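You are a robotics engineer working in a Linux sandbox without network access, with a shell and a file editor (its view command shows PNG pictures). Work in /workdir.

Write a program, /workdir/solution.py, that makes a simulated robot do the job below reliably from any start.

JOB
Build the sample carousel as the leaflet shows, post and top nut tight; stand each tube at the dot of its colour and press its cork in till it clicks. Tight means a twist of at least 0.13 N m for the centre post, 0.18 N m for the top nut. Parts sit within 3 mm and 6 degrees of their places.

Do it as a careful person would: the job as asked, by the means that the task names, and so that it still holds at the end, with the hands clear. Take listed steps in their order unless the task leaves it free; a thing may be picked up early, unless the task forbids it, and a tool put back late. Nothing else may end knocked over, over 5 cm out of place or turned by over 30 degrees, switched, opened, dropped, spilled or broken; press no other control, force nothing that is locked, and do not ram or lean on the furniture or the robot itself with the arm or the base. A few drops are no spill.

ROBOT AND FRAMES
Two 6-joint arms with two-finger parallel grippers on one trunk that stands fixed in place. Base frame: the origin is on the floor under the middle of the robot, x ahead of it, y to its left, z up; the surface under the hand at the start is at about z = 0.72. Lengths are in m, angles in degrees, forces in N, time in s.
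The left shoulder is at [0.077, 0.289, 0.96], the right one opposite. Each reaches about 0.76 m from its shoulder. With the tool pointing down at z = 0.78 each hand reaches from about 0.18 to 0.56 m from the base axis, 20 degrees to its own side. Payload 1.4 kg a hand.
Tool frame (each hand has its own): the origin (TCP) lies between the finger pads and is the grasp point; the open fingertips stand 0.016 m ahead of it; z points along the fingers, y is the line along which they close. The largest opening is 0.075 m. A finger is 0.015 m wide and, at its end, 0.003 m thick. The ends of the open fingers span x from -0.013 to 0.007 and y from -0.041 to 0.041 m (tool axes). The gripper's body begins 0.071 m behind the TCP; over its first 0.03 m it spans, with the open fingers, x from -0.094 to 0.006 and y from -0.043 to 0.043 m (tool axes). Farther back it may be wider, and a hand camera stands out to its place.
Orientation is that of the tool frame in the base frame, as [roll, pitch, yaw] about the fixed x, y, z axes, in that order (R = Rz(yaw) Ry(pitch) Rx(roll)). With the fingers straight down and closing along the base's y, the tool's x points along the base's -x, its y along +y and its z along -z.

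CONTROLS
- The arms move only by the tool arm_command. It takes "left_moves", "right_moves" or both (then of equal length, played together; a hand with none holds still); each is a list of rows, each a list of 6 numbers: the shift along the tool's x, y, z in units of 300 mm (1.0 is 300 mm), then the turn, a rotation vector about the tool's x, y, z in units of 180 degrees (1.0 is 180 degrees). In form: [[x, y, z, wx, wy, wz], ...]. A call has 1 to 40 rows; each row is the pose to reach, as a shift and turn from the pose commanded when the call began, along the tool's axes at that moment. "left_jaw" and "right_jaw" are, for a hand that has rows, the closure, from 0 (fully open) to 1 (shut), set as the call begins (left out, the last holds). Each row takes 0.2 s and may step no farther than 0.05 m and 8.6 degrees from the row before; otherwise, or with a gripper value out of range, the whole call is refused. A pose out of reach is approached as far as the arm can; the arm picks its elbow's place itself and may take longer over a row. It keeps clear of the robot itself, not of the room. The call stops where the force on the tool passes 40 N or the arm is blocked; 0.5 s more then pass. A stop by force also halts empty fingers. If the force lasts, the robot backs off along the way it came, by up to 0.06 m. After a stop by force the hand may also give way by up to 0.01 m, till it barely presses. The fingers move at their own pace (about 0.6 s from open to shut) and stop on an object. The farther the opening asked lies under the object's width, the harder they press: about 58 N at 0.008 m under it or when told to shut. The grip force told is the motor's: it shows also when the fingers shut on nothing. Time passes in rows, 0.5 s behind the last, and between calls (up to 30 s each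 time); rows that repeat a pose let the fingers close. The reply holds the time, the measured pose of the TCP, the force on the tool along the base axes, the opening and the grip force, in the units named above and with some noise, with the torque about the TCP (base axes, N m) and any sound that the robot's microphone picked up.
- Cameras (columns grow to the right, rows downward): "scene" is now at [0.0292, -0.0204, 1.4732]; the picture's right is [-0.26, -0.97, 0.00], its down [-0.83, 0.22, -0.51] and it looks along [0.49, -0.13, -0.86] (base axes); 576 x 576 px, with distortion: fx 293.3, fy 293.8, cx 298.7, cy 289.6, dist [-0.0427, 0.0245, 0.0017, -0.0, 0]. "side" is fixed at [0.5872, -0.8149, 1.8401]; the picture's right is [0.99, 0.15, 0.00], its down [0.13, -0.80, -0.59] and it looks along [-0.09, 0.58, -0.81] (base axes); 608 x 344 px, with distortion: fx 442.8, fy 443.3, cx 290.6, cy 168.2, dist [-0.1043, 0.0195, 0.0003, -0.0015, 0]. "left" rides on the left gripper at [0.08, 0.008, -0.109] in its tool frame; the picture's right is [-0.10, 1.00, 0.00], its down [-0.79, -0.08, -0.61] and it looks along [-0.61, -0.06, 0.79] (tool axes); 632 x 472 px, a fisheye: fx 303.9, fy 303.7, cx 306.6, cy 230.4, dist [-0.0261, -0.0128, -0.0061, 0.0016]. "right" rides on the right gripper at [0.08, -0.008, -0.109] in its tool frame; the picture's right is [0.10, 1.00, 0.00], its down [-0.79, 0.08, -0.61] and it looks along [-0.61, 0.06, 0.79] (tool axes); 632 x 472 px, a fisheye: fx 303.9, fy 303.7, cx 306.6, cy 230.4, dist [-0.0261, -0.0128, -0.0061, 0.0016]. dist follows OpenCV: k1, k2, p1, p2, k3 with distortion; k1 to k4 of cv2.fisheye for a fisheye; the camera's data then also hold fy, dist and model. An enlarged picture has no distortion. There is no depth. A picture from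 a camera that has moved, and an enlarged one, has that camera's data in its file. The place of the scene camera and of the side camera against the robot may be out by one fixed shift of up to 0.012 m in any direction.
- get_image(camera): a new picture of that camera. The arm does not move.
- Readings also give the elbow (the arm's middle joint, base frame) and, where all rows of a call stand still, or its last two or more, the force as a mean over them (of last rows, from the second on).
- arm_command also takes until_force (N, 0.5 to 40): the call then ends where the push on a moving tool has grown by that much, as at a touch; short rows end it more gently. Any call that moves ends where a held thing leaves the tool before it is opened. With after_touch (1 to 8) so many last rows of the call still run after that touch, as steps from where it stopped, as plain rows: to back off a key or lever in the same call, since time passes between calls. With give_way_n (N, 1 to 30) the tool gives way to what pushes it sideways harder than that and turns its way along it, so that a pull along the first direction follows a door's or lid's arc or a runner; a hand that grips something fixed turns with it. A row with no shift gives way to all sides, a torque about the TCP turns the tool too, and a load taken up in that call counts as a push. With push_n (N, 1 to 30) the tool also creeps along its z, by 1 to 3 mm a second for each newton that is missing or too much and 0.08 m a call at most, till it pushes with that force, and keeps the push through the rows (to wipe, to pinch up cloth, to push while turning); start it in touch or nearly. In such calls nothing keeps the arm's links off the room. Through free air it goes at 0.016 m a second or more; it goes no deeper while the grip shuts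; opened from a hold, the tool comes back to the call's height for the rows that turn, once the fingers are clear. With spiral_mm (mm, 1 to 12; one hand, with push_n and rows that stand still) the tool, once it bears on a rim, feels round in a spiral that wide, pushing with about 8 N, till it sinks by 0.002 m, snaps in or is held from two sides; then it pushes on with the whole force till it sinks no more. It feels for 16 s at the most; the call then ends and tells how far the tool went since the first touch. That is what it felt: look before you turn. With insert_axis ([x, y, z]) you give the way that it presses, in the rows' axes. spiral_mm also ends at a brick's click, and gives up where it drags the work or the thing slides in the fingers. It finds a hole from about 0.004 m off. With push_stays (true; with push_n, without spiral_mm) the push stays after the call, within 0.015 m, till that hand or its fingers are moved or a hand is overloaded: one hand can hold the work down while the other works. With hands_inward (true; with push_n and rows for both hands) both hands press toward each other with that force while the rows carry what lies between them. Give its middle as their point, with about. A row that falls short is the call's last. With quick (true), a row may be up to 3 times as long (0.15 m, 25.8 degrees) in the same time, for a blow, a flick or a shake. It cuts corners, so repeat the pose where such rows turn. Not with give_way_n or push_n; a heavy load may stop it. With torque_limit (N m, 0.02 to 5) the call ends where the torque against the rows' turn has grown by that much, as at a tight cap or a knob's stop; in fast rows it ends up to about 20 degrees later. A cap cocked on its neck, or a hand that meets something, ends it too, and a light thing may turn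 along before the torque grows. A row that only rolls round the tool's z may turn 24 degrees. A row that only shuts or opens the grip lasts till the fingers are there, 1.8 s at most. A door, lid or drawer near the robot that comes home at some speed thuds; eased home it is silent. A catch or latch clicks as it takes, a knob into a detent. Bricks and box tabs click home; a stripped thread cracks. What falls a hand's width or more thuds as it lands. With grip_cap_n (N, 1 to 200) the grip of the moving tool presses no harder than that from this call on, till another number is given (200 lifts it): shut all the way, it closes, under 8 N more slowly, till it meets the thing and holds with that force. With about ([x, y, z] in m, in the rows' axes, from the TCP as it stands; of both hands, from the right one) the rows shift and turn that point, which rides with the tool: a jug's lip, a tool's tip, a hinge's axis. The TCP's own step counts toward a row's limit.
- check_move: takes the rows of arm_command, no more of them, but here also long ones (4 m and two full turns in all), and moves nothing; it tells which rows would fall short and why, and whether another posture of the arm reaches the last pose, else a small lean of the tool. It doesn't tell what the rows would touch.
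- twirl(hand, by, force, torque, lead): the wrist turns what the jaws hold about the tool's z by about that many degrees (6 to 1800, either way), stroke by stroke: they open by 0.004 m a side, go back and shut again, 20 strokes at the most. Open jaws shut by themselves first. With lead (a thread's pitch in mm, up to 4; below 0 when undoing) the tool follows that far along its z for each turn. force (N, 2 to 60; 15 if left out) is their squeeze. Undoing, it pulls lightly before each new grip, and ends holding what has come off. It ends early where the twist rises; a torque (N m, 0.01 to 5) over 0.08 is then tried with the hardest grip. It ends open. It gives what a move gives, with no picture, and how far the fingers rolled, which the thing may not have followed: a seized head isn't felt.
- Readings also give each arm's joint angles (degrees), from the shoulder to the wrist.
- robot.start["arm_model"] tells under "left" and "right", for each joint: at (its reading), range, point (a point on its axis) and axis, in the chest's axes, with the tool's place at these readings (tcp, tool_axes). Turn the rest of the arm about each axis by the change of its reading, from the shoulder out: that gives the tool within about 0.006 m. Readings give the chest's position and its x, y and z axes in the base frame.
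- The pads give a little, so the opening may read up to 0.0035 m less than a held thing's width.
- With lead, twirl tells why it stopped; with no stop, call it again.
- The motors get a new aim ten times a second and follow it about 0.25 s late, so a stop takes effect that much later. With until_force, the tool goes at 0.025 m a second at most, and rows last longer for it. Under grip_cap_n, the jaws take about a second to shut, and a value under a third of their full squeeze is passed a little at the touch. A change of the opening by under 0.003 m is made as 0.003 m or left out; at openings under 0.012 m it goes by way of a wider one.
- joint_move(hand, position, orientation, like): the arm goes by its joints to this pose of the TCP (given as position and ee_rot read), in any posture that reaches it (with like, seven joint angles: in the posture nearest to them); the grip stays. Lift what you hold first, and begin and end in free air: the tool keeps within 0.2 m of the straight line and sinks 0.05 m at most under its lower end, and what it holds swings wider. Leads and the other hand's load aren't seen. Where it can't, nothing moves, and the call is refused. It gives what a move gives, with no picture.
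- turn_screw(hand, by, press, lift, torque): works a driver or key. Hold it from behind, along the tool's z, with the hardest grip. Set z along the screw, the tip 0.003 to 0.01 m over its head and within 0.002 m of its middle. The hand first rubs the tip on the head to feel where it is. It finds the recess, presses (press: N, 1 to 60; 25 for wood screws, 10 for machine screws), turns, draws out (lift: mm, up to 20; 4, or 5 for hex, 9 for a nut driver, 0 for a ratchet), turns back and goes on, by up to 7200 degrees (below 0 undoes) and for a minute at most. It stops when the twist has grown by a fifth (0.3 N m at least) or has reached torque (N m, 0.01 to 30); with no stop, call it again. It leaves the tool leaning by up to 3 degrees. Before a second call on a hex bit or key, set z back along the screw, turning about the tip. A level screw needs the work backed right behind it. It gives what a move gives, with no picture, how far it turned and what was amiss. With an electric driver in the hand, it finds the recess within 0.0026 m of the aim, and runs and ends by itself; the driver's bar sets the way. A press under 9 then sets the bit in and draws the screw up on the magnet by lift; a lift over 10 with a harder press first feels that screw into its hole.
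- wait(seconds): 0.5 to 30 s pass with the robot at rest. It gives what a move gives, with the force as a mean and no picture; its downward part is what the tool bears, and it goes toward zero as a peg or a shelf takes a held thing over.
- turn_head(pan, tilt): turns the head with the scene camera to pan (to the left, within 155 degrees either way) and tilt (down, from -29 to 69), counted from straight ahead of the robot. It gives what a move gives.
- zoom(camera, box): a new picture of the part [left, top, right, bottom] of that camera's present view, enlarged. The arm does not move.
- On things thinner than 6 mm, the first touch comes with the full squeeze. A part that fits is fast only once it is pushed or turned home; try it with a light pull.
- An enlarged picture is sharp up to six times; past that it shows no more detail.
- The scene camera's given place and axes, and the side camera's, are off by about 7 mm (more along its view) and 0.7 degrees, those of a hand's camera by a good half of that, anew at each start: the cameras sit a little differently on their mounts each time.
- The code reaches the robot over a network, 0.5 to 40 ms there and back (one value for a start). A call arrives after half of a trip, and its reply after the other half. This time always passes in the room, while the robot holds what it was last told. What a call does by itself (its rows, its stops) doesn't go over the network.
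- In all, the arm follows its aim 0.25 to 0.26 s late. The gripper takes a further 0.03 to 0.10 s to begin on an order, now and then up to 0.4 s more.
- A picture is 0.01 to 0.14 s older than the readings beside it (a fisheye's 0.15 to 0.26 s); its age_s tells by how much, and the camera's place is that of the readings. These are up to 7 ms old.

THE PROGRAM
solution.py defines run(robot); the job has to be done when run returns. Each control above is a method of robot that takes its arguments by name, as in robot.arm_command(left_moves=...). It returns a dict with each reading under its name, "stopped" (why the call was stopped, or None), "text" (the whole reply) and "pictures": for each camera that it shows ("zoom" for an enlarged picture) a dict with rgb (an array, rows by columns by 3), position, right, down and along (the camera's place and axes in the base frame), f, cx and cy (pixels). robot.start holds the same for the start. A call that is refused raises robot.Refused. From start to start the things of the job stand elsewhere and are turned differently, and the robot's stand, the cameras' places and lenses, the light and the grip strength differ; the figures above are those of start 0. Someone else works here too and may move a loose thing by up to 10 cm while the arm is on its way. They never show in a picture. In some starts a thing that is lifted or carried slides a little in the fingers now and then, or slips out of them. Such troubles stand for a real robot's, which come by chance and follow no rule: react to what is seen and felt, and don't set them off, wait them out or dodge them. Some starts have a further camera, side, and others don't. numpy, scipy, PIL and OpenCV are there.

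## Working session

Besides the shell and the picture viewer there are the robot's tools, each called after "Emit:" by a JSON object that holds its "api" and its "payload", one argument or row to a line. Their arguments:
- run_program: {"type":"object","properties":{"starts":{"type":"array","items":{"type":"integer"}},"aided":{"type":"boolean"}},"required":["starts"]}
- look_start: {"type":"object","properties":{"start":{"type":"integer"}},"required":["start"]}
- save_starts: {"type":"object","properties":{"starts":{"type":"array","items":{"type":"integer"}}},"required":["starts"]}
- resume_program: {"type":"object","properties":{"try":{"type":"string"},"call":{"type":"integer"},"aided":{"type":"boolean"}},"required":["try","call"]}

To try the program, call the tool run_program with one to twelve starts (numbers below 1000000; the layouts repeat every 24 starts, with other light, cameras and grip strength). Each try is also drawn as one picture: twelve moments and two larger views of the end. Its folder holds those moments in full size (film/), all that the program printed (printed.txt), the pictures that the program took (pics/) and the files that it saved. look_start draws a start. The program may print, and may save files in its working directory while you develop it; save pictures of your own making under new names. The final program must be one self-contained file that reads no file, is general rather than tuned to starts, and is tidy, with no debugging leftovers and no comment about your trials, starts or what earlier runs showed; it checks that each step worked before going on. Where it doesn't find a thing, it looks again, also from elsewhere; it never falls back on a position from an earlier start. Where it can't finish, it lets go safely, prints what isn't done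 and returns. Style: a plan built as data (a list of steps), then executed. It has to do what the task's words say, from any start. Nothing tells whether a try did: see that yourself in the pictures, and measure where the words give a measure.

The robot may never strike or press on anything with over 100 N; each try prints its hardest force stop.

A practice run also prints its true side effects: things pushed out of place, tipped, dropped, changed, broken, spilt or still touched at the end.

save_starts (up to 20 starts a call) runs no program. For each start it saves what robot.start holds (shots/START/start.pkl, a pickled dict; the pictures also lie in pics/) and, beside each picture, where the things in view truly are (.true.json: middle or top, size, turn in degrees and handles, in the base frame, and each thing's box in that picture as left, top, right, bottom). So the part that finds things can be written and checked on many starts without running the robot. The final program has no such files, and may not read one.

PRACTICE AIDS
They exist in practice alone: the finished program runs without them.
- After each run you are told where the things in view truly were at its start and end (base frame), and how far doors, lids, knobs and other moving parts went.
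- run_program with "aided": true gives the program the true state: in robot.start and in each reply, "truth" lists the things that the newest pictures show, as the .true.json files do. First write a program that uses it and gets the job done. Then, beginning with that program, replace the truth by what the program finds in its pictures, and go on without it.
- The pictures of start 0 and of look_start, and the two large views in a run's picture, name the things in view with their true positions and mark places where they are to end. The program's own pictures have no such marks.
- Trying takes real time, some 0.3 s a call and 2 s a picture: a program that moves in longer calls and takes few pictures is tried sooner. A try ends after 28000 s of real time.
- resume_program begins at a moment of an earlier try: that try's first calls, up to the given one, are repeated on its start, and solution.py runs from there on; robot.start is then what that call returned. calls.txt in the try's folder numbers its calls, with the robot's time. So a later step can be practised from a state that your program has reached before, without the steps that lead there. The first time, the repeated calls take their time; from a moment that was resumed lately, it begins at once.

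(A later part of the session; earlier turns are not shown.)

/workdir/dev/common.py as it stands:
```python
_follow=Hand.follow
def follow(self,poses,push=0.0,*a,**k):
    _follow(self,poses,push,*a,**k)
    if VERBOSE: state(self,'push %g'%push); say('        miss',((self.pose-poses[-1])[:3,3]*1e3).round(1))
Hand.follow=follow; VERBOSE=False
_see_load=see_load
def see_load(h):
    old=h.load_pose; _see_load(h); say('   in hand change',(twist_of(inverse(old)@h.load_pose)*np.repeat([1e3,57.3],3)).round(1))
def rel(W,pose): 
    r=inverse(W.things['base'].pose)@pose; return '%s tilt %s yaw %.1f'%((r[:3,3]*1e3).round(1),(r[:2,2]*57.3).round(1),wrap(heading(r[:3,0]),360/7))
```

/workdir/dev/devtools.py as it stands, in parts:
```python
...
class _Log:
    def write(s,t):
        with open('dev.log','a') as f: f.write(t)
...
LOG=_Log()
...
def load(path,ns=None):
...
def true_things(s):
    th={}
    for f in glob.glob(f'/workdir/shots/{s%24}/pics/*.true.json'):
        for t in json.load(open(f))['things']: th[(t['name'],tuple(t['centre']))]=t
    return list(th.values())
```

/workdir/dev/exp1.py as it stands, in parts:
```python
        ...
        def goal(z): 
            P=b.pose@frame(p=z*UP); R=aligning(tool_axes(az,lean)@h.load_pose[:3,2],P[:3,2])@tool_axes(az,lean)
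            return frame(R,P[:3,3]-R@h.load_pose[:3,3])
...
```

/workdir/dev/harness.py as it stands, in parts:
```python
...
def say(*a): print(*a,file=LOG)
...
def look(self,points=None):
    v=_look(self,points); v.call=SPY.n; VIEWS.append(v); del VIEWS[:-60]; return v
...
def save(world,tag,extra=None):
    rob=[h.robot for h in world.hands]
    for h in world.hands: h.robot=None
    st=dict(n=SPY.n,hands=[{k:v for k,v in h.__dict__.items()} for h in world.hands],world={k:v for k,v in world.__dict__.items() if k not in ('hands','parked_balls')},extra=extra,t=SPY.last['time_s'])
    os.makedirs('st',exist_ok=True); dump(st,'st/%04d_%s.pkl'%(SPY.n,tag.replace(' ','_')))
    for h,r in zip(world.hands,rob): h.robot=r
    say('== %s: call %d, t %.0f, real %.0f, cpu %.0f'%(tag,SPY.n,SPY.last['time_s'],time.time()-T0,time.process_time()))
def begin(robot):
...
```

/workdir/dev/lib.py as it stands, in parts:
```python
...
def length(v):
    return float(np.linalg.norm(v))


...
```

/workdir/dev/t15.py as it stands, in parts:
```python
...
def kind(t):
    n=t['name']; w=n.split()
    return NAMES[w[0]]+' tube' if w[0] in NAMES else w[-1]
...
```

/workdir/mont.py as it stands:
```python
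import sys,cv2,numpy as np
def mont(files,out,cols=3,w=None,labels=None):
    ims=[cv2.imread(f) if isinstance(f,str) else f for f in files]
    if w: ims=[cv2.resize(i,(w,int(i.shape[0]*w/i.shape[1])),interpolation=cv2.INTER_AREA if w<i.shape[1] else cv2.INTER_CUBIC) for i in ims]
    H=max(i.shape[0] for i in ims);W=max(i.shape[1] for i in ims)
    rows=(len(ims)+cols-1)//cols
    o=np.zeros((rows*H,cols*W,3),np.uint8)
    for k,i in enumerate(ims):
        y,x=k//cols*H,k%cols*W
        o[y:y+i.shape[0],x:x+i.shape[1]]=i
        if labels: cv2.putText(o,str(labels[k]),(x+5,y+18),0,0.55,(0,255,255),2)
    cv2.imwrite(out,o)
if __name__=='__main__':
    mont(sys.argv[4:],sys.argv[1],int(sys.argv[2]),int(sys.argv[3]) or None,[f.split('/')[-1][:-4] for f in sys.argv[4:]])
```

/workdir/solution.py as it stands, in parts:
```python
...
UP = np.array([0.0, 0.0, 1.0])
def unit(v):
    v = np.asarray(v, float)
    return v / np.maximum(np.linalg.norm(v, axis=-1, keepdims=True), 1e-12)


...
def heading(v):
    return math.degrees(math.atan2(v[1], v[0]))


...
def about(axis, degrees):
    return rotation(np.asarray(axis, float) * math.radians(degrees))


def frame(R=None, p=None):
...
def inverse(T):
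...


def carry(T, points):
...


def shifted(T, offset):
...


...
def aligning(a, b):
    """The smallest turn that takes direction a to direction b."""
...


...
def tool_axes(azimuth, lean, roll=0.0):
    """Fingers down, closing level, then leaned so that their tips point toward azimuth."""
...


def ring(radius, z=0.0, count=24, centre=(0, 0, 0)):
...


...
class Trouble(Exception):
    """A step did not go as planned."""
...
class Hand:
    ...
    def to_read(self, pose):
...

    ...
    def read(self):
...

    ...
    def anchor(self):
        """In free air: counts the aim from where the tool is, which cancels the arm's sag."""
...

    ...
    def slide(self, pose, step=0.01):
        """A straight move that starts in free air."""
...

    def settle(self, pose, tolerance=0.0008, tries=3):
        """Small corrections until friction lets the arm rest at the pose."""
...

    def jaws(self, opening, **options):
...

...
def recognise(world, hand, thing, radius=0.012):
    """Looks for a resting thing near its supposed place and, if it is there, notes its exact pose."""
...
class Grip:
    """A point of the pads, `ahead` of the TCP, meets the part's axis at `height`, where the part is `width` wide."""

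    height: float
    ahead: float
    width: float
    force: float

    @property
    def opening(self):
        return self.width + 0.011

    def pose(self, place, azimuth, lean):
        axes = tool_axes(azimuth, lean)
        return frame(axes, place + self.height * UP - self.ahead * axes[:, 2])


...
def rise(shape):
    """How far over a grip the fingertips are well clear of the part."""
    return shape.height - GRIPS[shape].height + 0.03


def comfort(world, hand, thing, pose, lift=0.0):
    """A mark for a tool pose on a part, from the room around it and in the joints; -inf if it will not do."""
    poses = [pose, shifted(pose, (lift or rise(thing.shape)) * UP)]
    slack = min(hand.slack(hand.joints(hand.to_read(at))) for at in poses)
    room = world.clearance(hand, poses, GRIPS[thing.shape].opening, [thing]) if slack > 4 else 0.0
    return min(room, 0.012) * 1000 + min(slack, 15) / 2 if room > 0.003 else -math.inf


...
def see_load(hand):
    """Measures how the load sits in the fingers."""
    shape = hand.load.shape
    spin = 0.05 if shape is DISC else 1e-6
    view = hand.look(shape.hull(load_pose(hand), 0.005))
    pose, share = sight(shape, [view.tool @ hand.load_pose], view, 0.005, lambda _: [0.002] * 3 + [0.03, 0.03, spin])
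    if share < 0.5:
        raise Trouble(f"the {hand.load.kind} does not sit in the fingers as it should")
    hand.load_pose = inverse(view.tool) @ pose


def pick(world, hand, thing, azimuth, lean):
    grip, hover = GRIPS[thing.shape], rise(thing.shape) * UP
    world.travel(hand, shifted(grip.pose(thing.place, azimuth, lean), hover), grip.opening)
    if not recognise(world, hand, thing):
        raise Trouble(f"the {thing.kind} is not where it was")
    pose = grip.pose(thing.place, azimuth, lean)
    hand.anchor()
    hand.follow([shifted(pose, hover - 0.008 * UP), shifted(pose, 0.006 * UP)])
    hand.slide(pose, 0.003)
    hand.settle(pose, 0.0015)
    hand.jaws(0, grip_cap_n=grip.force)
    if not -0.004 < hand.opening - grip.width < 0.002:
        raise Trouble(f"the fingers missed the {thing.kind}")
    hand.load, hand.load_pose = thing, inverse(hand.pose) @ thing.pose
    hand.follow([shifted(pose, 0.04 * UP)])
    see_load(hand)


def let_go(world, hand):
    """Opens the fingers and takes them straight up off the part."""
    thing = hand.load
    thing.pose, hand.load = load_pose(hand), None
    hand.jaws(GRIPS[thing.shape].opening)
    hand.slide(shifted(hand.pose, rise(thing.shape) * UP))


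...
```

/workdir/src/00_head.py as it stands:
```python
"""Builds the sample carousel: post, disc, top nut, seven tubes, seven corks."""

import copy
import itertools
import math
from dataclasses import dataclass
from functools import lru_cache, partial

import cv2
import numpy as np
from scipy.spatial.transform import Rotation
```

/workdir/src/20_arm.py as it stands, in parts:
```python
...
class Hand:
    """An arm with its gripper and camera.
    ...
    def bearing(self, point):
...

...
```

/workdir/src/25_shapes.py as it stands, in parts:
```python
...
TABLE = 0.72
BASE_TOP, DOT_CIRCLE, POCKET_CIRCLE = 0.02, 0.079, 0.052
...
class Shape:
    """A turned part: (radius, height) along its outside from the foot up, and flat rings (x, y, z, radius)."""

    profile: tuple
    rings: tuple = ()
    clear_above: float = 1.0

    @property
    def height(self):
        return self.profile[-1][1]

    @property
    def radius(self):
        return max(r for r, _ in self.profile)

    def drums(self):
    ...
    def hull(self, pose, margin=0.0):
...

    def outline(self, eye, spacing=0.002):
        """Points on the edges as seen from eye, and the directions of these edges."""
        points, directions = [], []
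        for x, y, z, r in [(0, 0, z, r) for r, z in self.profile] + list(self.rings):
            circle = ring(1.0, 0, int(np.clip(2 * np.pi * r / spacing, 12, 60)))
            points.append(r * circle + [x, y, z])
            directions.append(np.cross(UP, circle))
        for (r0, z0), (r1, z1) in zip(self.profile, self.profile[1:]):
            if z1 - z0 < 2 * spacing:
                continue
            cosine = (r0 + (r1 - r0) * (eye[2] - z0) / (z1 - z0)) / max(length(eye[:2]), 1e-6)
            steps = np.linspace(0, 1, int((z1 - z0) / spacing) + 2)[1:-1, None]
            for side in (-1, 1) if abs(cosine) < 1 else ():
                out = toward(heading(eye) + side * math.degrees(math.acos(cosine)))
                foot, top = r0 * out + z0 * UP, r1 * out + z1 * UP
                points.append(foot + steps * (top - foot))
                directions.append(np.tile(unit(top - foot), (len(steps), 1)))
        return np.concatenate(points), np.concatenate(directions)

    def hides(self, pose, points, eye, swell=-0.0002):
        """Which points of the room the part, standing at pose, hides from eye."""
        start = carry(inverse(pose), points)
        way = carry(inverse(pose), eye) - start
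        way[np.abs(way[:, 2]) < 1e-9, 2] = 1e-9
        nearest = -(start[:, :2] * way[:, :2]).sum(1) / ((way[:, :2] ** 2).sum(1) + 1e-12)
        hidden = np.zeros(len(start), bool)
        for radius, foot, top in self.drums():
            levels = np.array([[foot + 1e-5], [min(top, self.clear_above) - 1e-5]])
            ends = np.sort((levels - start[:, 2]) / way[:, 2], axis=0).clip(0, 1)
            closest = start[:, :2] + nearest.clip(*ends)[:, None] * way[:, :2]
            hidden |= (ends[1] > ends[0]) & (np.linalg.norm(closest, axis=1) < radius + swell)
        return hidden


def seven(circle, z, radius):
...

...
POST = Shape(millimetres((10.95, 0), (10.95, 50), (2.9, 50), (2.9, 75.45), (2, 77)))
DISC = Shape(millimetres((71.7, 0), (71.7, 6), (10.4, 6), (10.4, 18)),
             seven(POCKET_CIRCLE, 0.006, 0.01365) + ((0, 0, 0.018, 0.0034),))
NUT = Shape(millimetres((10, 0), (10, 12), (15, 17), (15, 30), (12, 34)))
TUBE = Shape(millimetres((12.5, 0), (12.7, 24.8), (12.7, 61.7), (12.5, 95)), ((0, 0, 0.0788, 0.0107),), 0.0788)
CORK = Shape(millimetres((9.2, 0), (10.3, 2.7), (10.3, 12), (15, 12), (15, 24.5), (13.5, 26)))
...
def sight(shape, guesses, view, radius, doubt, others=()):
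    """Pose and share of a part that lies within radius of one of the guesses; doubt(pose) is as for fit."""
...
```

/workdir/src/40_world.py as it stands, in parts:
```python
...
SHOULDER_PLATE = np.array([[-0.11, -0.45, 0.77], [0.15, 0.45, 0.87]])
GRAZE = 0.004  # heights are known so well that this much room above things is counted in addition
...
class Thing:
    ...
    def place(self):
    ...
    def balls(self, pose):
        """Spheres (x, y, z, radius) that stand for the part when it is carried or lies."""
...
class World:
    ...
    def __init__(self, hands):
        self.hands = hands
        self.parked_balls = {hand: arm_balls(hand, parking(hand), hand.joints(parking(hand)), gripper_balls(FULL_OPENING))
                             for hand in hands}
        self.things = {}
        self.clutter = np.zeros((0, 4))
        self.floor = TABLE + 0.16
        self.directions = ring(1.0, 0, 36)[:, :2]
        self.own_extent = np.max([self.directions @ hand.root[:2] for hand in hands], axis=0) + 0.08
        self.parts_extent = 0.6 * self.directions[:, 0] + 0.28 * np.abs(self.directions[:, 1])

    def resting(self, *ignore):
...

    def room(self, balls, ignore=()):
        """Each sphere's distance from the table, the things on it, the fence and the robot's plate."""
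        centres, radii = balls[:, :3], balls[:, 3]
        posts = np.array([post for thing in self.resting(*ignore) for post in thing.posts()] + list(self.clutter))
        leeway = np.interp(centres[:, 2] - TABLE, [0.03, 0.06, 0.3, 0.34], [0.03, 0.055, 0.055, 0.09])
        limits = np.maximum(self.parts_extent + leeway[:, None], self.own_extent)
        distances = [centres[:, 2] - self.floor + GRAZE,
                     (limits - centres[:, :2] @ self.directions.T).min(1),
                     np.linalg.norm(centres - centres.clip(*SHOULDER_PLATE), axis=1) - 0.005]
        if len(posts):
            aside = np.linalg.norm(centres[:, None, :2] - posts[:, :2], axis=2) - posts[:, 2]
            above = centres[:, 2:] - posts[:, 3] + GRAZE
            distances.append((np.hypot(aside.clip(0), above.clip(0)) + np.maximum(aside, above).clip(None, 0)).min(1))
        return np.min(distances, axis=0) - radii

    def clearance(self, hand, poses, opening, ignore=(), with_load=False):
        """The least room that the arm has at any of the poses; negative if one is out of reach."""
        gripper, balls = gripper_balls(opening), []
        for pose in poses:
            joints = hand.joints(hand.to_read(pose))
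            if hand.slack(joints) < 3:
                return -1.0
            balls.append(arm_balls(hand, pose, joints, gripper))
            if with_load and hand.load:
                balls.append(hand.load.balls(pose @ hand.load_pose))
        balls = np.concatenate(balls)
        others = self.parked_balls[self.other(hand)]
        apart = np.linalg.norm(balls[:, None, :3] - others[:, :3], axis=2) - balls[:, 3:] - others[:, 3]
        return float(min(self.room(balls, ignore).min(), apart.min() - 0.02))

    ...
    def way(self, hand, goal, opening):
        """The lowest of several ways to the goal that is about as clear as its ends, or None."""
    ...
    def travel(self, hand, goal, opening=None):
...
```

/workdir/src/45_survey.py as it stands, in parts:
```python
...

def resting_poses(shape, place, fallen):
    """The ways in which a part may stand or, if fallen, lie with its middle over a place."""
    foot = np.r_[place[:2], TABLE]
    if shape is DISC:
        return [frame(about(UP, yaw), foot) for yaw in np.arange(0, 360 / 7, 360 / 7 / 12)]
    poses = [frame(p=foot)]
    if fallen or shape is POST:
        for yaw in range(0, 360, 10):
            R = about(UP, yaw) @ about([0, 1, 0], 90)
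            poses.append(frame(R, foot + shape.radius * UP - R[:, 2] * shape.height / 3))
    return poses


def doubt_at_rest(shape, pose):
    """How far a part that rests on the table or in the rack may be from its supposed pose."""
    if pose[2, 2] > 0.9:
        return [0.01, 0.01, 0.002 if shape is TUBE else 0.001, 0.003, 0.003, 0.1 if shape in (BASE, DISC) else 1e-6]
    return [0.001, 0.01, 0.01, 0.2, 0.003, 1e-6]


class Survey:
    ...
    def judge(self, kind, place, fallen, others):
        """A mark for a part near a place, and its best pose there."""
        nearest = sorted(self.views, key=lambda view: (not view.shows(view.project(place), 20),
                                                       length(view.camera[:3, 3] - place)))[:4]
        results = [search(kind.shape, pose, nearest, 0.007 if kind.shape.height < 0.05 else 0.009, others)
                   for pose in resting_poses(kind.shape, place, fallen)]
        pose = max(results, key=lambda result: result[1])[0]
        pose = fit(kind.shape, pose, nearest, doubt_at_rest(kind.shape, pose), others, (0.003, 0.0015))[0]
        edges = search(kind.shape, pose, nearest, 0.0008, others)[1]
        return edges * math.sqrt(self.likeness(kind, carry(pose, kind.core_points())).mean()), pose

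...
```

View /workdir/v/a.jpg

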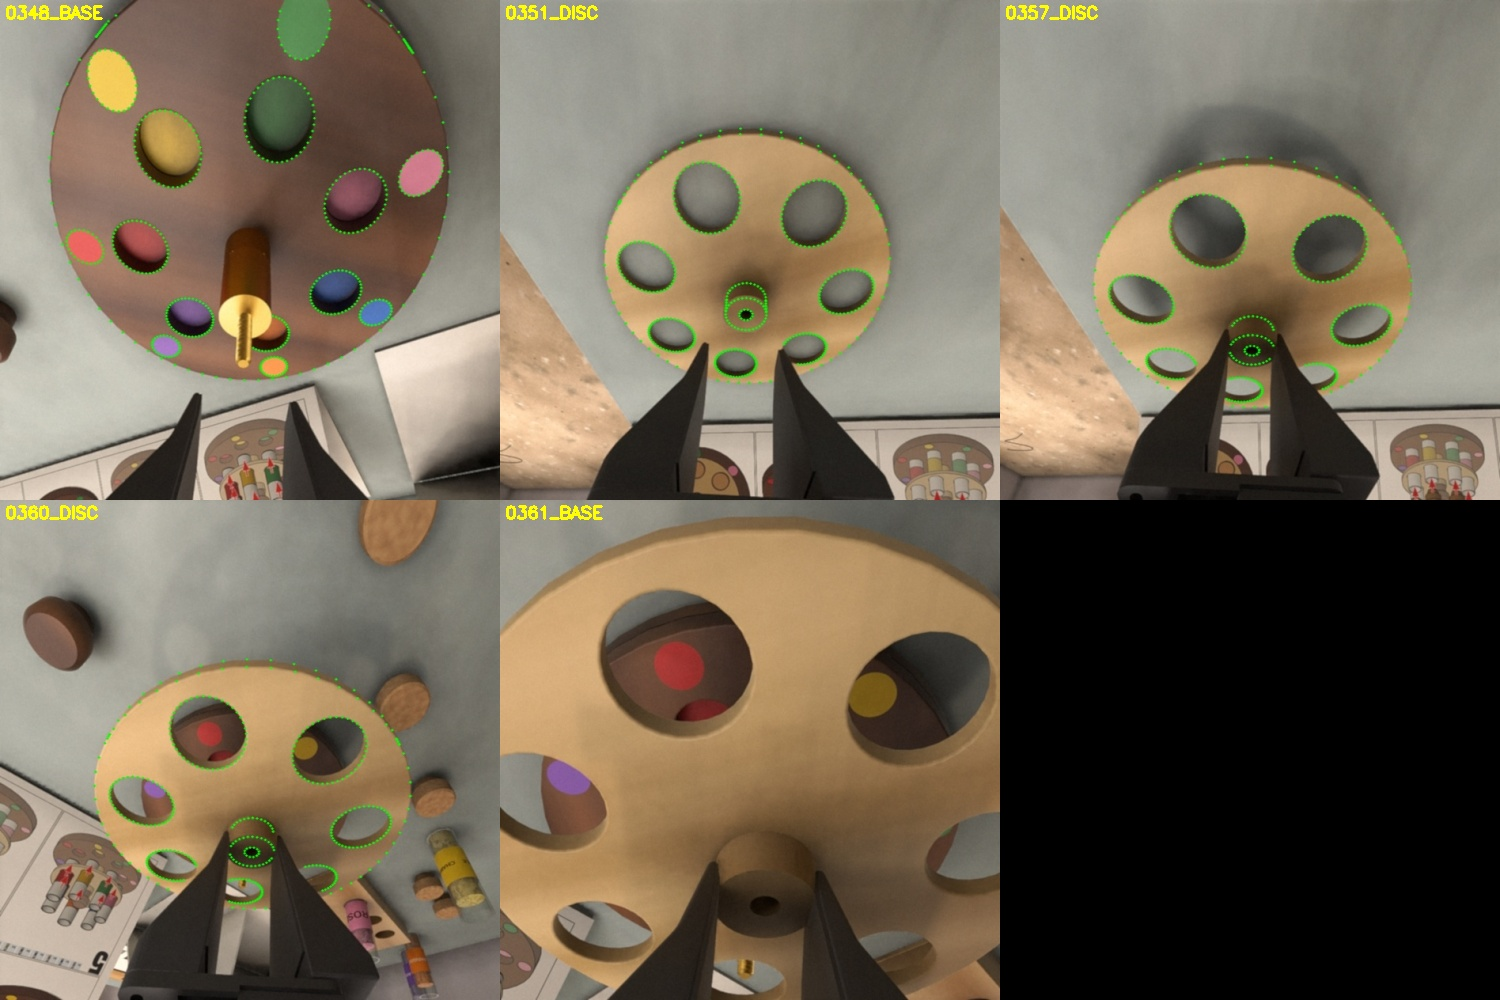

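```bash
cd /workdir/dev && cat > t21.py <<'E'
from devtools import *; from lib import *
for s in range(24):
    T=true_things(s); st=pickle.load(open(f'/workdir/shots/{s}/start.pkl','rb'))
    class R: start=st
    H=[Hand(R,k) for k in ('left','right')]
    def d(t): return '/'.join('%.2f'%length((np.array(t['centre'])-h.root)[:2]) for h in H)
    g=lambda n:[t for t in T if n in t['name']]
    p=g('post')[0]
    print(s,'base',d(g('base')[0]),'post',d(p),p['size'],p['yaw'],p['tilt'],'brg','/'.join('%d'%h.bearing(np.array(p['centre'])) for h in H),'disc',d(g('disc')[0]),'nut',d(g('nut')[0]),'tubes',' '.join('%.2f'%v for v in sorted(min(length((np.array(t['centre'])-h.root)[:2]) for h in H) for t in T if t['name'].endswith('tube'))[-4:]),'cork %.2f'%max(min(length((np.array(t['centre'])-h.root)[:2]) for h in H) for t in g('cork')))
print(set(t['name'] for t in T), H[0].limits)
E
python3 t21.py; cd ..; python3 mont.py v/a.jpg 4 450 shots/{0,1,2,3,4,5,6,13}/pics/*scene.png
```

```text
0 base 0.60/0.45 post 0.69/0.37 [0.022, 0.022, 0.077] -93.0 90 brg -57/2 disc 0.67/0.20 nut 0.46/0.40 tubes 0.65 0.68 0.70 0.71 cork 0.55
1 base 0.51/0.54 post 0.38/0.52 [0.022, 0.022, 0.077] -112.0 90 brg -30/51 disc 0.52/0.26 nut 0.50/0.40 tubes 0.59 0.61 0.69 0.74 cork 0.47
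2 base 0.58/0.53 post 0.64/0.41 [0.022, 0.022, 0.077] 148.0 90 brg -51/13 disc 0.79/0.46 nut 0.71/0.49 tubes 0.48 0.53 0.54 0.56 cork 0.43
3 base 0.51/0.51 post 0.63/0.46 [0.022, 0.022, 0.077] -128.0 90 brg -46/18 disc 0.72/0.39 nut 0.60/0.39 tubes 0.47 0.50 0.50 0.51 cork 0.38
4 base 0.50/0.49 post 0.57/0.34 [0.022, 0.022, 0.077] -86.0 90 brg -56/22 disc 0.54/0.20 nut 0.45/0.33 tubes 0.57 0.59 0.61 0.68 cork 0.41
5 base 0.60/0.41 post 0.66/0.30 [0.022, 0.022, 0.077] -130.0 90 brg -63/1 disc 0.68/0.18 nut 0.61/0.26 tubes 0.60 0.62 0.65 0.68 cork 0.44
6 base 0.51/0.44 post 0.65/0.43 [0.022, 0.022, 0.077] -22.0 90 brg -50/14 disc 0.73/0.37 nut 0.48/0.29 tubes 0.40 0.43 0.45 0.46 cork 0.37
7 base 0.51/0.44 post 0.62/0.38 [0.022, 0.022, 0.077] -62.0 90 brg -53/15 disc 0.73/0.35 nut 0.59/0.32 tubes 0.38 0.43 0.45 0.45 cork 0.37
8 base 0.55/0.48 post 0.58/0.37 [0.022, 0.022, 0.077] 98.0 90 brg -53/20 disc 0.59/0.18 nut 0.49/0.31 tubes 0.62 0.67 0.68 0.69 cork 0.47
9 base 0.35/0.55 post 0.47/0.49 [0.022, 0.022, 0.077] -139.0 90 brg -37/39 disc 0.52/0.36 nut 0.39/0.42 tubes 0.36 0.36 0.36 0.37 cork 0.25
10 base 0.58/0.53 post 0.72/0.55 [0.022, 0.022, 0.077] -83.0 0 brg -41/12 disc 0.79/0.44 nut 0.68/0.45 tubes 0.53 0.53 0.53 0.58 cork 0.42
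11 base 0.60/0.44 post 0.61/0.31 [0.022, 0.022, 0.077] -69.0 90 brg -59/14 disc 0.64/0.21 nut 0.45/0.47 tubes 0.62 0.62 0.66 0.72 cork 0.56
12 base 0.54/0.49 post 0.60/0.36 [0.022, 0.022, 0.077] 143.0 90 brg -55/17 disc 0.58/0.20 nut 0.48/0.34 tubes 0.63 0.64 0.66 0.70 cork 0.48
13 base 0.58/0.53 post 0.66/0.47 [0.022, 0.022, 0.077] -180.0 90 brg -46/14 disc 0.77/0.47 nut 0.53/0.37 tubes 0.51 0.52 0.52 0.53 cork 0.42
14 base 0.51/0.51 post 0.62/0.46 [0.022, 0.022, 0.077] 145.0 90 brg -45/19 disc 0.72/0.39 nut 0.57/0.37 tubes 0.43 0.45 0.46 0.47 cork 0.39
15 base 0.58/0.53 post 0.72/0.51 [0.022, 0.022, 0.077] -77.0 0 brg -45/10 disc 0.81/0.46 nut 0.68/0.45 tubes 0.50 0.53 0.54 0.55 cork 0.42
16 base 0.50/0.52 post 0.49/0.38 [0.022, 0.022, 0.077] -21.0 90 brg -51/35 disc 0.53/0.22 nut 0.41/0.38 tubes 0.61 0.63 0.64 0.65 cork 0.49
17 base 0.59/0.45 post 0.66/0.35 [0.022, 0.022, 0.077] -97.0 90 brg -57/6 disc 0.66/0.19 nut 0.43/0.55 tubes 0.62 0.66 0.68 0.71 cork 0.52
18 base 0.59/0.45 post 0.65/0.37 [0.022, 0.022, 0.077] -140.0 0 brg -56/9 disc 0.66/0.21 nut 0.59/0.30 tubes 0.62 0.68 0.70 0.72 cork 0.51
19 base 0.54/0.49 post 0.52/0.36 [0.022, 0.022, 0.077] -38.0 90 brg -53/31 disc 0.58/0.20 nut 0.59/0.36 tubes 0.62 0.64 0.66 0.68 cork 0.50
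20 base 0.56/0.54 post 0.57/0.34 [0.022, 0.022, 0.077] 112.0 90 brg -56/22 disc 0.79/0.45 nut 0.69/0.46 tubes 0.48 0.51 0.52 0.54 cork 0.43
21 base 0.58/0.53 post 0.63/0.42 [0.022, 0.022, 0.077] -96.0 90 brg -50/15 disc 0.76/0.44 nut 0.74/0.54 tubes 0.48 0.51 0.52 0.52 cork 0.42
22 base 0.58/0.53 post 0.67/0.46 [0.022, 0.022, 0.077] 144.0 90 brg -47/13 disc 0.80/0.47 nut 0.63/0.39 tubes 0.49 0.50 0.51 0.53 cork 0.43
23 base 0.59/0.45 post 0.46/0.41 [0.022, 0.022, 0.077] -46.0 90 brg -47/39 disc 0.65/0.23 nut 0.61/0.33 tubes 0.61 0.66 0.68 0.74 cork 0.55
{'cork', 'cornflower tube', 'marigold tube', 'tube disc', 'chamomile tube', 'lavender tube', 'rose tube', 'hibiscus tube', 'top nut', 'carousel base', 'centre post', 'mint tube'} [[-148.      173.    ]
 [ -88.      118.    ]
 [  13.7608  175.    ]
 [ -88.       88.    ]
 [   2.      178.    ]
 [-118.      118.    ]]
```

View /workdir/v/a.jpg

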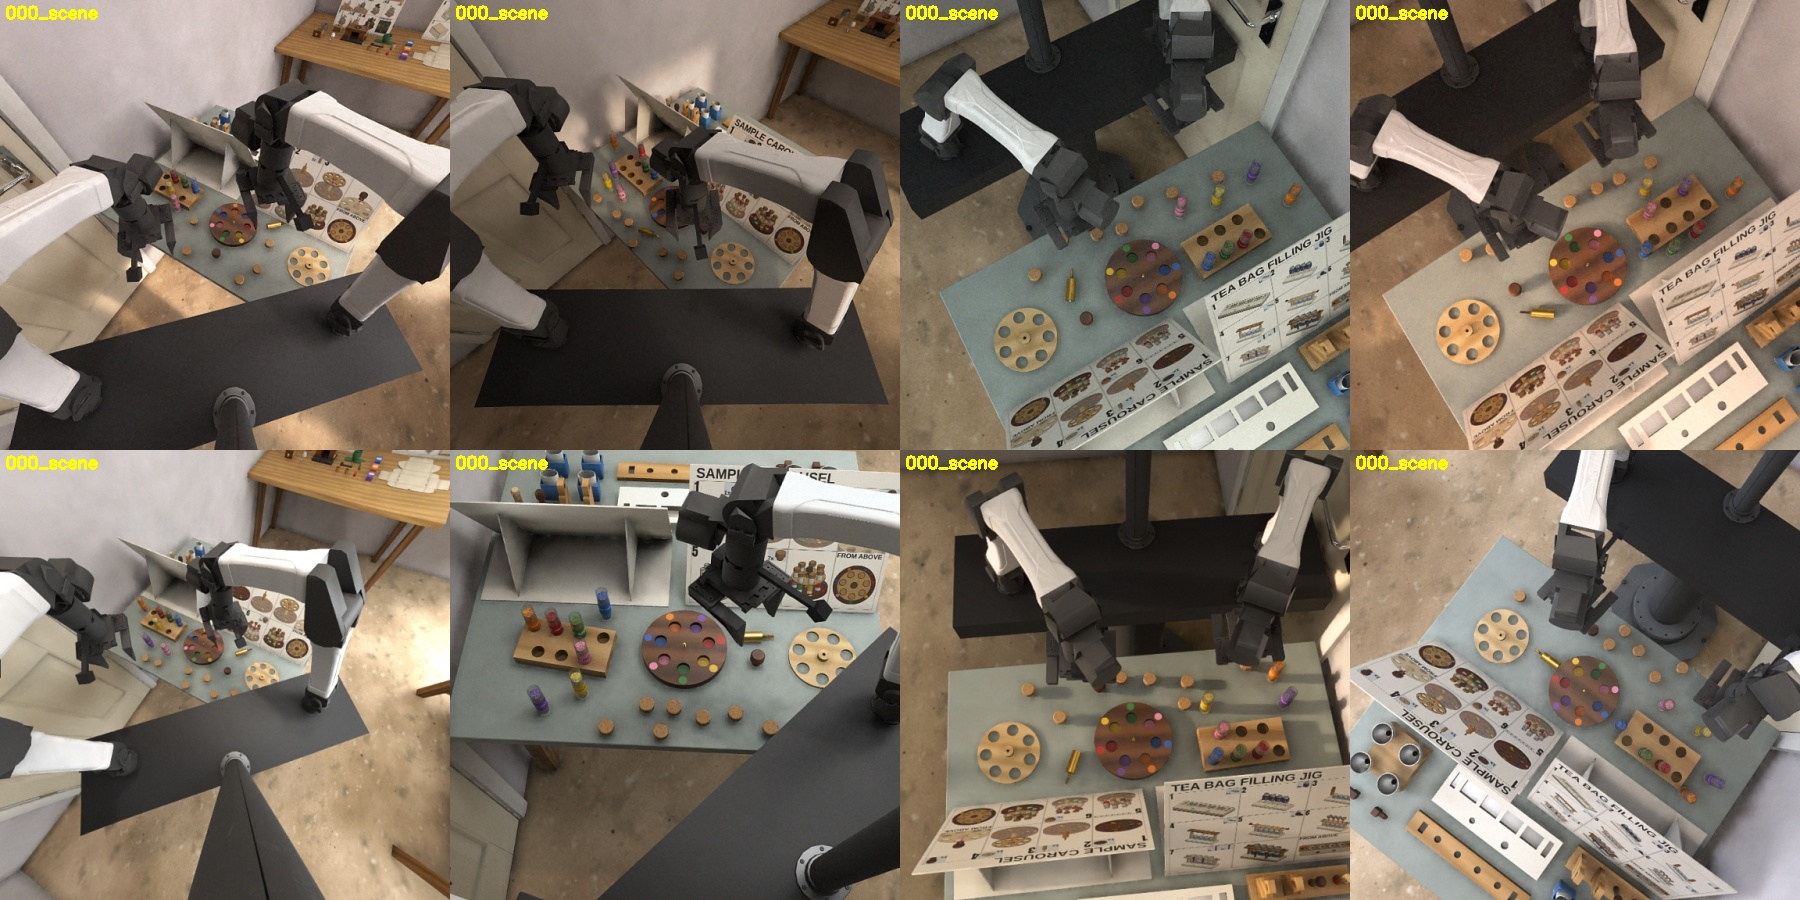

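```bash
cd /workdir && python3 - <<'E'
import re
p='src/25_shapes.py'; s=open(p).read()
s=s.replace('''    clear_above: float = 1.0
''','''    clear_above: float = 1.0
    holes: tuple = ()
''')
s=s.replace('''for r, z in self.profile] + list(self.rings):''','''for r, z in self.profile] + list(self.rings + self.holes):''')
s=s.replace('''            hidden |= (ends[1] > ends[0]) & (np.linalg.norm(closest, axis=1) < radius + swell)
''','''            hits = (ends[1] > ends[0]) & (np.linalg.norm(closest, axis=1) < radius + swell)
            for x, y, _, bore in self.holes:
                hits &= np.linalg.norm(start[:, :2] + ends[..., None] * way[:, :2] - [x, y], axis=2).max(0) > bore - swell
            hidden |= hits
''')
s=s.replace('''             seven(POCKET_CIRCLE, 0.006, 0.01365) + ((0, 0, 0.018, 0.0034),))''','''             ((0, 0, 0.018, 0.0034),), holes=seven(POCKET_CIRCLE, 0.006, 0.01365))''')
open(p,'w').write(s)
E
cat > src/60_handling.py <<'E'


# ---------------------------------------------------------------------------
# Choosing grips
# ---------------------------------------------------------------------------

LEANS = (0, 8, 16, 24, 32, 40, 48, 56, 60, 64, 68, 76, 84, 92, 100, -8, -24, -44, -52, -60, -68, -76, -84, -92, -100)
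WORKING_LEANS = (0, 8, 16, 24, 32, 40)


@dataclass(frozen=True)
class Grip:
    """A point of the pads, `ahead` of the TCP, meets the part's axis at `height`, where the part is `width` wide."""

    height: float
    ahead: float
    width: float
    force: float

    @property
    def opening(self):
        return self.width + 0.011

    def pose(self, part, azimuth, lean):
        """The tool's pose on a part; azimuth and lean count in the part's frame."""
        axes = tool_axes(azimuth, lean)
        return part @ frame(axes, self.height * UP - self.ahead * axes[:, 2])


GRIPS = {POST: Grip(0.040, 0.009, 0.022, 40), DISC: Grip(0.015, 0.009, 0.021, 40), NUT: Grip(0.0235, 0.005, 0.030, 40),
         TUBE: Grip(0.083, 0.007, 0.025, 25), CORK: Grip(0.019, 0.005, 0.030, 40)}


@dataclass(frozen=True)
class Hold:
    hand: Hand
    lean: float
    azimuth: float
    mark: float


def rise(shape):
    """How far over a grip the fingertips are well clear of the part."""
    return shape.height - GRIPS[shape].height + 0.03


def comfort(world, hand, thing, pose, lift=0.0):
    """A mark for a tool pose on a part, from the room around it and in the joints; -inf if it will not do."""
    joints = hand.joints(pose)
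    if pose[2, 2] > -0.3 or hand.slack(joints) < -5:
        return -math.inf
    poses = [pose, shifted(pose, (lift or rise(thing.shape)) * UP)]
    slack = min(hand.slack(hand.joints(hand.to_read(at))) for at in poses)
    room = world.clearance(hand, poses, GRIPS[thing.shape].opening, [thing]) if slack > 4 else 0.0
    if room < 0.003:
        return -math.inf
    wrist_play = math.exp(-((180 - joints[1:4].sum()) / 8) ** 2)  # a wrist that hangs straight down is loose
    return min(room, 0.012) * 1000 + min(slack, 15) / 2 - abs(joints[5]) / 30 + 12 * (-pose[2, 2] - 1) - 3 * wrist_play


def best_hold(world, hand, thing, pose, lean, lift=0.0):
    """The best way for a hand to hold a part that is at a pose, with a given lean."""
    azimuths = heading(-pose[2]) + np.arange(0, 360, 10)
    marks = [comfort(world, hand, thing, GRIPS[thing.shape].pose(pose, azimuth, lean), lift) for azimuth in azimuths]
    return Hold(hand, lean, azimuths[np.argmax(marks)], max(marks))


class Station:
    """A pose at which a part is taken or left."""

    def __init__(self, world, thing, pose, leans=LEANS, lift=0.0):
        self.world, self.pose, self.leans = world, pose, leans
        self.hold = lru_cache(None)(lambda hand, lean: best_hold(world, hand, thing, pose, lean, lift))

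    def link(self, other):
        """The best hold here that also serves at the other station, with the worse of both marks."""
        best = Hold(None, 0, 0, -math.inf)
        for hand, lean in itertools.product(self.world.hands, self.leans):
            hold = self.hold(hand, lean)
            if hold.mark > best.mark and lean in other.leans and other.hold(hand, lean).mark > best.mark:
                best = replace(hold, mark=min(hold.mark, other.hold(hand, lean).mark))
        return best


def free_spots(world, thing):
    """Places on the bare table with room for the part, the roomiest first."""
    points = np.c_[world.bare, np.full(len(world.bare), TABLE + 0.02)]
    room = world.apart(np.c_[points, np.zeros(len(points))], [thing]) - thing.shape.radius
    spots = []
    for i in np.argsort(-room):
        if room[i] > 0.02 and all(length(points[i] - spot) > 0.04 for spot in spots):
            spots.append(points[i])
    return spots


def next_move(world, thing, seat):
    """How to take a part, and the station to which: its seat, or else one from which it gets there in two or three."""
    here = Station(world, thing, thing.pose)
    if here.link(seat).hand:
        return here.link(seat), seat
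    spots = free_spots(world, thing)
    standing = [Station(world, thing, resting_poses(thing.shape, spot)[0]) for spot in spots]
    standing = [station for station in standing if seat.link(station).hand]
    options = [(min(here.link(station).mark, seat.link(station).mark), station) for station in standing]
    if not thing.upright and all(mark < 5 for mark, _ in options):
        for spot in spots[:6]:
            for pose in resting_poses(thing.shape, spot, 30)[1:]:
                station = Station(world, thing, pose)
                if world.apart(thing.balls(pose), [thing]).min() > 0.015 and here.link(station).hand:
                    onward = max((station.link(then).mark for then in standing[:6]), default=-math.inf)
                    options.append((min(here.link(station).mark, onward) - 3, station))
    mark, station = max(options, key=lambda option: option[0], default=(-math.inf, None))
    if mark == -math.inf:
        raise Trouble(f"no grip takes the {thing.kind} toward its place")
    return here.link(station), station


# ---------------------------------------------------------------------------
# Taking a part, and putting it down
# ---------------------------------------------------------------------------

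def load_pose(hand):
    return hand.pose @ hand.load_pose


def carrying(hand, goal, azimuth):
    """The tool's pose in which the load has its foot at the goal and stands along its axis."""
    held = hand.load_pose[:3, 2]
    axes = tool_axes(azimuth, math.degrees(math.atan2(-held[0], -held[2])))
    axes = aligning(axes @ held, UP) @ axes
    return goal @ frame(axes, -axes @ hand.load_pose[:3, 3])


def see_load(hand):
    """Measures how the load sits in the fingers."""
    shape = hand.load.shape
    spin = 0.05 if shape is DISC else 1e-6
    view = hand.look(shape.hull(load_pose(hand), 0.005))
    pose, share = sight(shape, [view.tool @ hand.load_pose], view, 0.005, lambda _: [0.002] * 3 + [0.03, 0.03, spin])
    if share < 0.5:
        raise Trouble(f"the {hand.load.kind} does not sit in the fingers as it should")
    hand.load_pose = inverse(view.tool) @ pose


def reach_down(hand, pose):
    """Lowers the open fingers from over a part to their grip on it."""
    hand.anchor()
    hand.follow([shifted(pose, (hand.pose[2, 3] - pose[2, 3] - 0.008) * UP), shifted(pose, 0.006 * UP)])
    hand.slide(pose, 0.003)
    hand.settle(pose, 0.0015)


def close_on(hand, thing):
    grip = GRIPS[thing.shape]
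    hand.jaws(0, grip_cap_n=grip.force)
    if not -0.004 < hand.opening - grip.width < 0.002:
        raise Trouble(f"the fingers missed the {thing.kind}")


def pick(world, thing, hold):
    hand, grip = hold.hand, GRIPS[thing.shape]
    world.travel(hand, shifted(grip.pose(thing.pose, hold.azimuth, hold.lean), rise(thing.shape) * UP), grip.opening)
    if not recognise(world, hand, thing):
        raise Trouble(f"the {thing.kind} is not where it was")
    pose = grip.pose(thing.pose, hold.azimuth, hold.lean)
    reach_down(hand, pose)
    close_on(hand, thing)
    hand.load, hand.load_pose = thing, inverse(hand.pose) @ thing.pose
    hand.follow([shifted(pose, 0.04 * UP)])
    see_load(hand)


def let_go(hand):
    """Opens the fingers and takes them straight up off the part."""
    thing = hand.load
    thing.pose, hand.load = load_pose(hand), None
    hand.jaws(GRIPS[thing.shape].opening)
    hand.slide(shifted(hand.pose, rise(thing.shape) * UP))


def put_down(world, hand, goal, azimuth):
    """Leaves the load on the table."""
    thing = hand.load
    world.travel(hand, shifted(carrying(hand, goal, azimuth), 0.03 * UP))
    see_load(hand)
    hand.slide(shifted(carrying(hand, goal, azimuth), 0.008 * UP))
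    hand.anchor()
    hand.follow([carrying(hand, goal, azimuth)], 3, 0.004)
    hand.follow([carrying(hand, goal, azimuth)], 1)
    let_go(hand)
    thing.pose = frame(goal[:3, :3], np.r_[thing.place[:2], goal[2, 3]]) if thing.shape is not DISC else thing.pose


def fetch(world, thing, seat, lift):
    """Takes a part in a grip that serves at its seat, by way of other places if need be; tells the hold there."""
    for _ in range(4):
        final = Station(world, thing, seat, WORKING_LEANS, lift)
        hold, station = next_move(world, thing, final)
        pick(world, thing, hold)
        if station is final:
            return final.hold(hold.hand, hold.lean)
        put_down(world, hold.hand, station.pose, station.hold(hold.hand, hold.lean).azimuth)
    raise Trouble(f"the {thing.kind} does not get to its place")
E
python3 - <<'E'
p='/workdir/src/00_head.py'; s=open(p).read()
s=s.replace("import dataclass","import dataclass, replace"); open(p,'w').write(s)
p='/workdir/src/40_world.py'; s=open(p).read()
old=s[s.index("    def room(self"):s.index("    def clearance(")]
new='''    def apart(self, balls, ignore=()):
        """Each sphere's distance from the things on the table."""
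        posts = np.array([post for thing in self.resting(*ignore) for post in thing.posts()] + list(self.clutter))
        posts = posts.reshape(-1, 4)
        aside = np.linalg.norm(balls[:, None, :2] - posts[:, :2], axis=2) - posts[:, 2]
        above = balls[:, 2:3] - posts[:, 3] + GRAZE
        distances = np.hypot(aside.clip(0), above.clip(0)) + np.maximum(aside, above).clip(None, 0)
        return distances.min(1, initial=1.0) - balls[:, 3]

    def room(self, balls, ignore=()):
        """Each sphere's distance from the table, the things on it, the fence and the robot's plate."""
        centres, radii = balls[:, :3], balls[:, 3]
        leeway = np.interp(centres[:, 2] - TABLE, [0.03, 0.06, 0.3, 0.34], [0.03, 0.055, 0.055, 0.09])
        limits = np.maximum(self.parts_extent + leeway[:, None], self.own_extent)
        return np.min([centres[:, 2] - self.floor + GRAZE - radii,
                       (limits - centres[:, :2] @ self.directions.T).min(1) - radii,
                       np.linalg.norm(centres - centres.clip(*SHOULDER_PLATE), axis=1) - 0.005 - radii,
                       self.apart(balls, ignore)], axis=0)

'''
s=s.replace(old,new).replace("        self.clutter = np.zeros((0, 4))\n","        self.clutter, self.bare = np.zeros((0, 4)), np.zeros((0, 2))\n")
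open(p,'w').write(s)
p='/workdir/src/45_survey.py'; s=open(p).read()
old=s[s.index("def resting_poses"):s.index("def doubt_at_rest")]
new='''def resting_poses(shape, place, step=None):
    """The ways in which a part may stand at a place; with a step in degrees, also those in which it may lie there."""
    foot = np.r_[place[:2], TABLE]
    if shape is DISC:
        return [frame(about(UP, yaw), foot) for yaw in np.arange(0, 360 / 7, 360 / 7 / 12)]
    poses = [frame(p=foot)]
    for yaw in range(0, 360, step) if step else ():
        R = about(UP, yaw) @ about([0, 1, 0], 90)
        poses.append(frame(R, foot + shape.radius * UP - R[:, 2] * shape.height / 3))
    return poses


'''
s=s.replace(old,new).replace("resting_poses(kind.shape, place, fallen)]","resting_poses(kind.shape, place, 10 if fallen or kind.shape is POST else None)]")
open(p,'w').write(s)
E
cat > src/70_assembly.py <<'E'


# ---------------------------------------------------------------------------
# Fitting the parts together
# ---------------------------------------------------------------------------

STUD_TOP, POST_SEAT, POCKET_FLOOR = 0.032, 0.0206, 0.012
DISC_SEAT = POST_SEAT + 0.05
NUT_SEAT = DISC_SEAT + DISC.height
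PROBES = [np.zeros(3)] * 4 + list(ring(0.0012, 0, 6)) + list(ring(0.0024, 0, 9))


def see_part(world, hand, thing, doubt, radius=0.008):
    """Measures the pose of a part of the carousel."""
    view = hand.look(thing.shape.hull(thing.pose, radius / 2))
    others = world.resting(thing)
    if hand.load:
        others.append(Thing(hand.load.kind, hand.load.shape, view.tool @ hand.load_pose))
    pose, share = sight(thing.shape, [thing.pose], view, radius, lambda _: doubt, others)
    if share < 0.45:
        raise Trouble(f"the {thing.kind} is not where it was")
    return pose


def see_carousel(world, hand, name):
    """Measures the base or the disc; all that is built so far goes with it."""
    thing = world.things[name]
    change = see_part(world, hand, thing, [0.005] * 3 + [0.02, 0.02, 0.1]) @ inverse(thing.pose)
    for other in world.resting():
        if other.placed:
            other.pose = change @ other.pose


def work_in(hand, seat, azimuth, entry, depth, guide=None):
    """Takes the load's foot past the height `entry` over its seat, where it may catch; tries around if it does."""
    def go(height, push):
        foot = height * UP + correction
        axes = None if guide is None else aligning(UP, unit(guide - foot))
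        hand.follow([carrying(hand, seat @ frame(axes, foot), azimuth)], push, 0.004)
        return carry(inverse(seat), load_pose(hand)[:3, 3])

    correction = np.zeros(3)
    for probe in PROBES:
        go(entry + 0.004, 0)
        offset = go(entry - depth, 2)
        if offset[2] < entry - depth / 2:
            return
        go(entry + 0.010, 0)
        correction = ((correction + probe - offset) * [1, 1, 0]).clip(-0.006, 0.006)
    raise Trouble(f"the {hand.load.kind} does not go in")
E
cat > dev/exp.py <<'E'
def run(robot):
    global VERBOSE
    W,_=begin(robot)
    try:
        h=W.hands[1]; t=W.things['post']; b=W.things['base']; d=W.things['disc']; VERBOSE=True
        seat=b.pose@frame(p=DISC_SEAT*UP)
        def azimuths():
            return -heading((inverse(seat)@carrying(h,seat,0)@h.load_pose)[:3,0])+np.arange(7)*360/7
        k=np.argmax([comfort(W,h,d,carrying(h,seat,a),.06) for a in azimuths()]); az=azimuths()[k]; say(k,az)
        W.travel(h,shifted(carrying(h,seat,az),.05*UP)); see_load(h); see_carousel(W,h,'base')
        seat=b.pose@frame(p=DISC_SEAT*UP); az=azimuths()[k]
        h.slide(shifted(carrying(h,seat,az),.037*UP),.004); say(rel(W,load_pose(h)))
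        try: say('second look',rel(W,see_part(W,h,b,[.002]*3+[.005]*3)))
        except Trouble as e: say(e)
        h.anchor(); work_in(h,seat,az,.027,.008); say(rel(W,load_pose(h)))
        h.follow([carrying(h,seat,az)],3,.004); say(rel(W,load_pose(h)))
        h.follow([carrying(h,seat,az)],0); let_go(h); d.placed=True
        b.pose=see_part(W,h,b,[.005]*3+[.02,.02,.1]); d.pose=see_part(W,h,d,[.005]*3+[.02,.02,.1]); say('DISC',rel(W,d.pose)); save(W,'disc on')
        n=W.things['nut']; seat=d.pose@frame(p=.018*UP)
        hold=fetch(W,n,seat,.03); h=hold.hand; az=hold.azimuth; say(hold)
        W.travel(h,shifted(carrying(h,seat,az),.03*UP)); see_load(h); see_carousel(W,h,'disc'); seat=d.pose@frame(p=.018*UP)
        h.slide(shifted(carrying(h,seat,az),.019*UP),.004); h.anchor()
        save(W,'nut over',(az,hold.lean))
        try: work_in(h,seat,az,.009,.006)
        except Trouble as e: say(e)
        say(rel(W,load_pose(h)))
    except Exception: traceback.print_exc(file=LOG); print('EXC')
E
sed -i 's/PROBES = .*/PROBES = [np.zeros(3)] * 4 + list(ring(0.0012, 0, 6))/' src/70_assembly.py
echo /workdir/runs/019_start15/st/0357_disc_held.pkl > dev/resume.txt; python3 build.py dev/harness.py dev/common.py dev/exp.py; python3 -c "import ast;ast.parse(open('solution.py').read())"
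```

```text
(no output)
```

Emit:
{"api": "resume_program", "payload": {
  "try": "019_start15",
  "call": 357
}}

```text
start 15: the program ran to its end; ended at 529 s after 32 calls; force stops 0; side effects: sc knob is still touched; picture: runs/020_start15/film.png
truly, at the start (base frame, m): carousel base middle [0.525, -0.05, 0.736], turned -90.0 degrees; tube disc middle [0.516, -0.366, 0.729], turned -75.0 degrees; mint tube middle [0.579, 0.155, 0.771], turned -95.0 degrees; chamomile tube middle [0.41, 0.116, 0.767], turned 153.0 degrees; hibiscus tube middle [0.584, 0.204, 0.771], turned -95.0 degrees; lavender tube middle [0.55, 0.378, 0.767], turned 152.0 degrees; marigold tube middle [0.523, 0.324, 0.767], turned 87.0 degrees; cornflower tube middle [0.575, 0.105, 0.771], turned -95.0 degrees; rose tube middle [0.521, 0.135, 0.771], turned -95.0 degrees; centre post middle [0.566, -0.207, 0.758], turned -77.0 degrees; top nut middle [0.504, -0.215, 0.737], turned -99.0 degrees; cork middle [0.447, 0.237, 0.733], turned -34.0 degrees; cork middle [0.448, 0.175, 0.733], turned -71.0 degrees; cork middle [0.397, 0.042, 0.733], turned -179.0 degrees; cork middle [0.384, -0.05, 0.733], turned -154.0 degrees; cork middle [0.353, -0.129, 0.733], turned -79.0 degrees
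truly, at the end (base frame, m): carousel base middle [0.524, -0.052, 0.736], turned -129.0 degrees; tube disc middle [0.525, -0.052, 0.799], turned -26.0 degrees; mint tube middle [0.579, 0.155, 0.771], turned -95.0 degrees; chamomile tube middle [0.41, 0.116, 0.767], turned 153.0 degrees; hibiscus tube middle [0.584, 0.204, 0.771], turned -95.0 degrees; lavender tube middle [0.55, 0.378, 0.767], turned 152.0 degrees; marigold tube middle [0.523, 0.324, 0.767], turned 87.0 degrees; cornflower tube middle [0.575, 0.105, 0.771], turned -95.0 degrees; rose tube middle [0.521, 0.135, 0.771], turned -95.0 degrees; centre post middle [0.524, -0.052, 0.779], turned -58.0 degrees; top nut middle [0.524, -0.052, 0.831], turned -86.0 degrees; cork middle [0.447, 0.237, 0.733], turned -34.0 degrees; cork middle [0.448, 0.175, 0.733], turned -71.0 degrees; cork middle [0.397, 0.042, 0.733], turned -179.0 degrees; cork middle [0.384, -0.05, 0.733], turned -154.0 degrees; cork middle [0.353, -0.129, 0.733], turned -79.0 degrees
```

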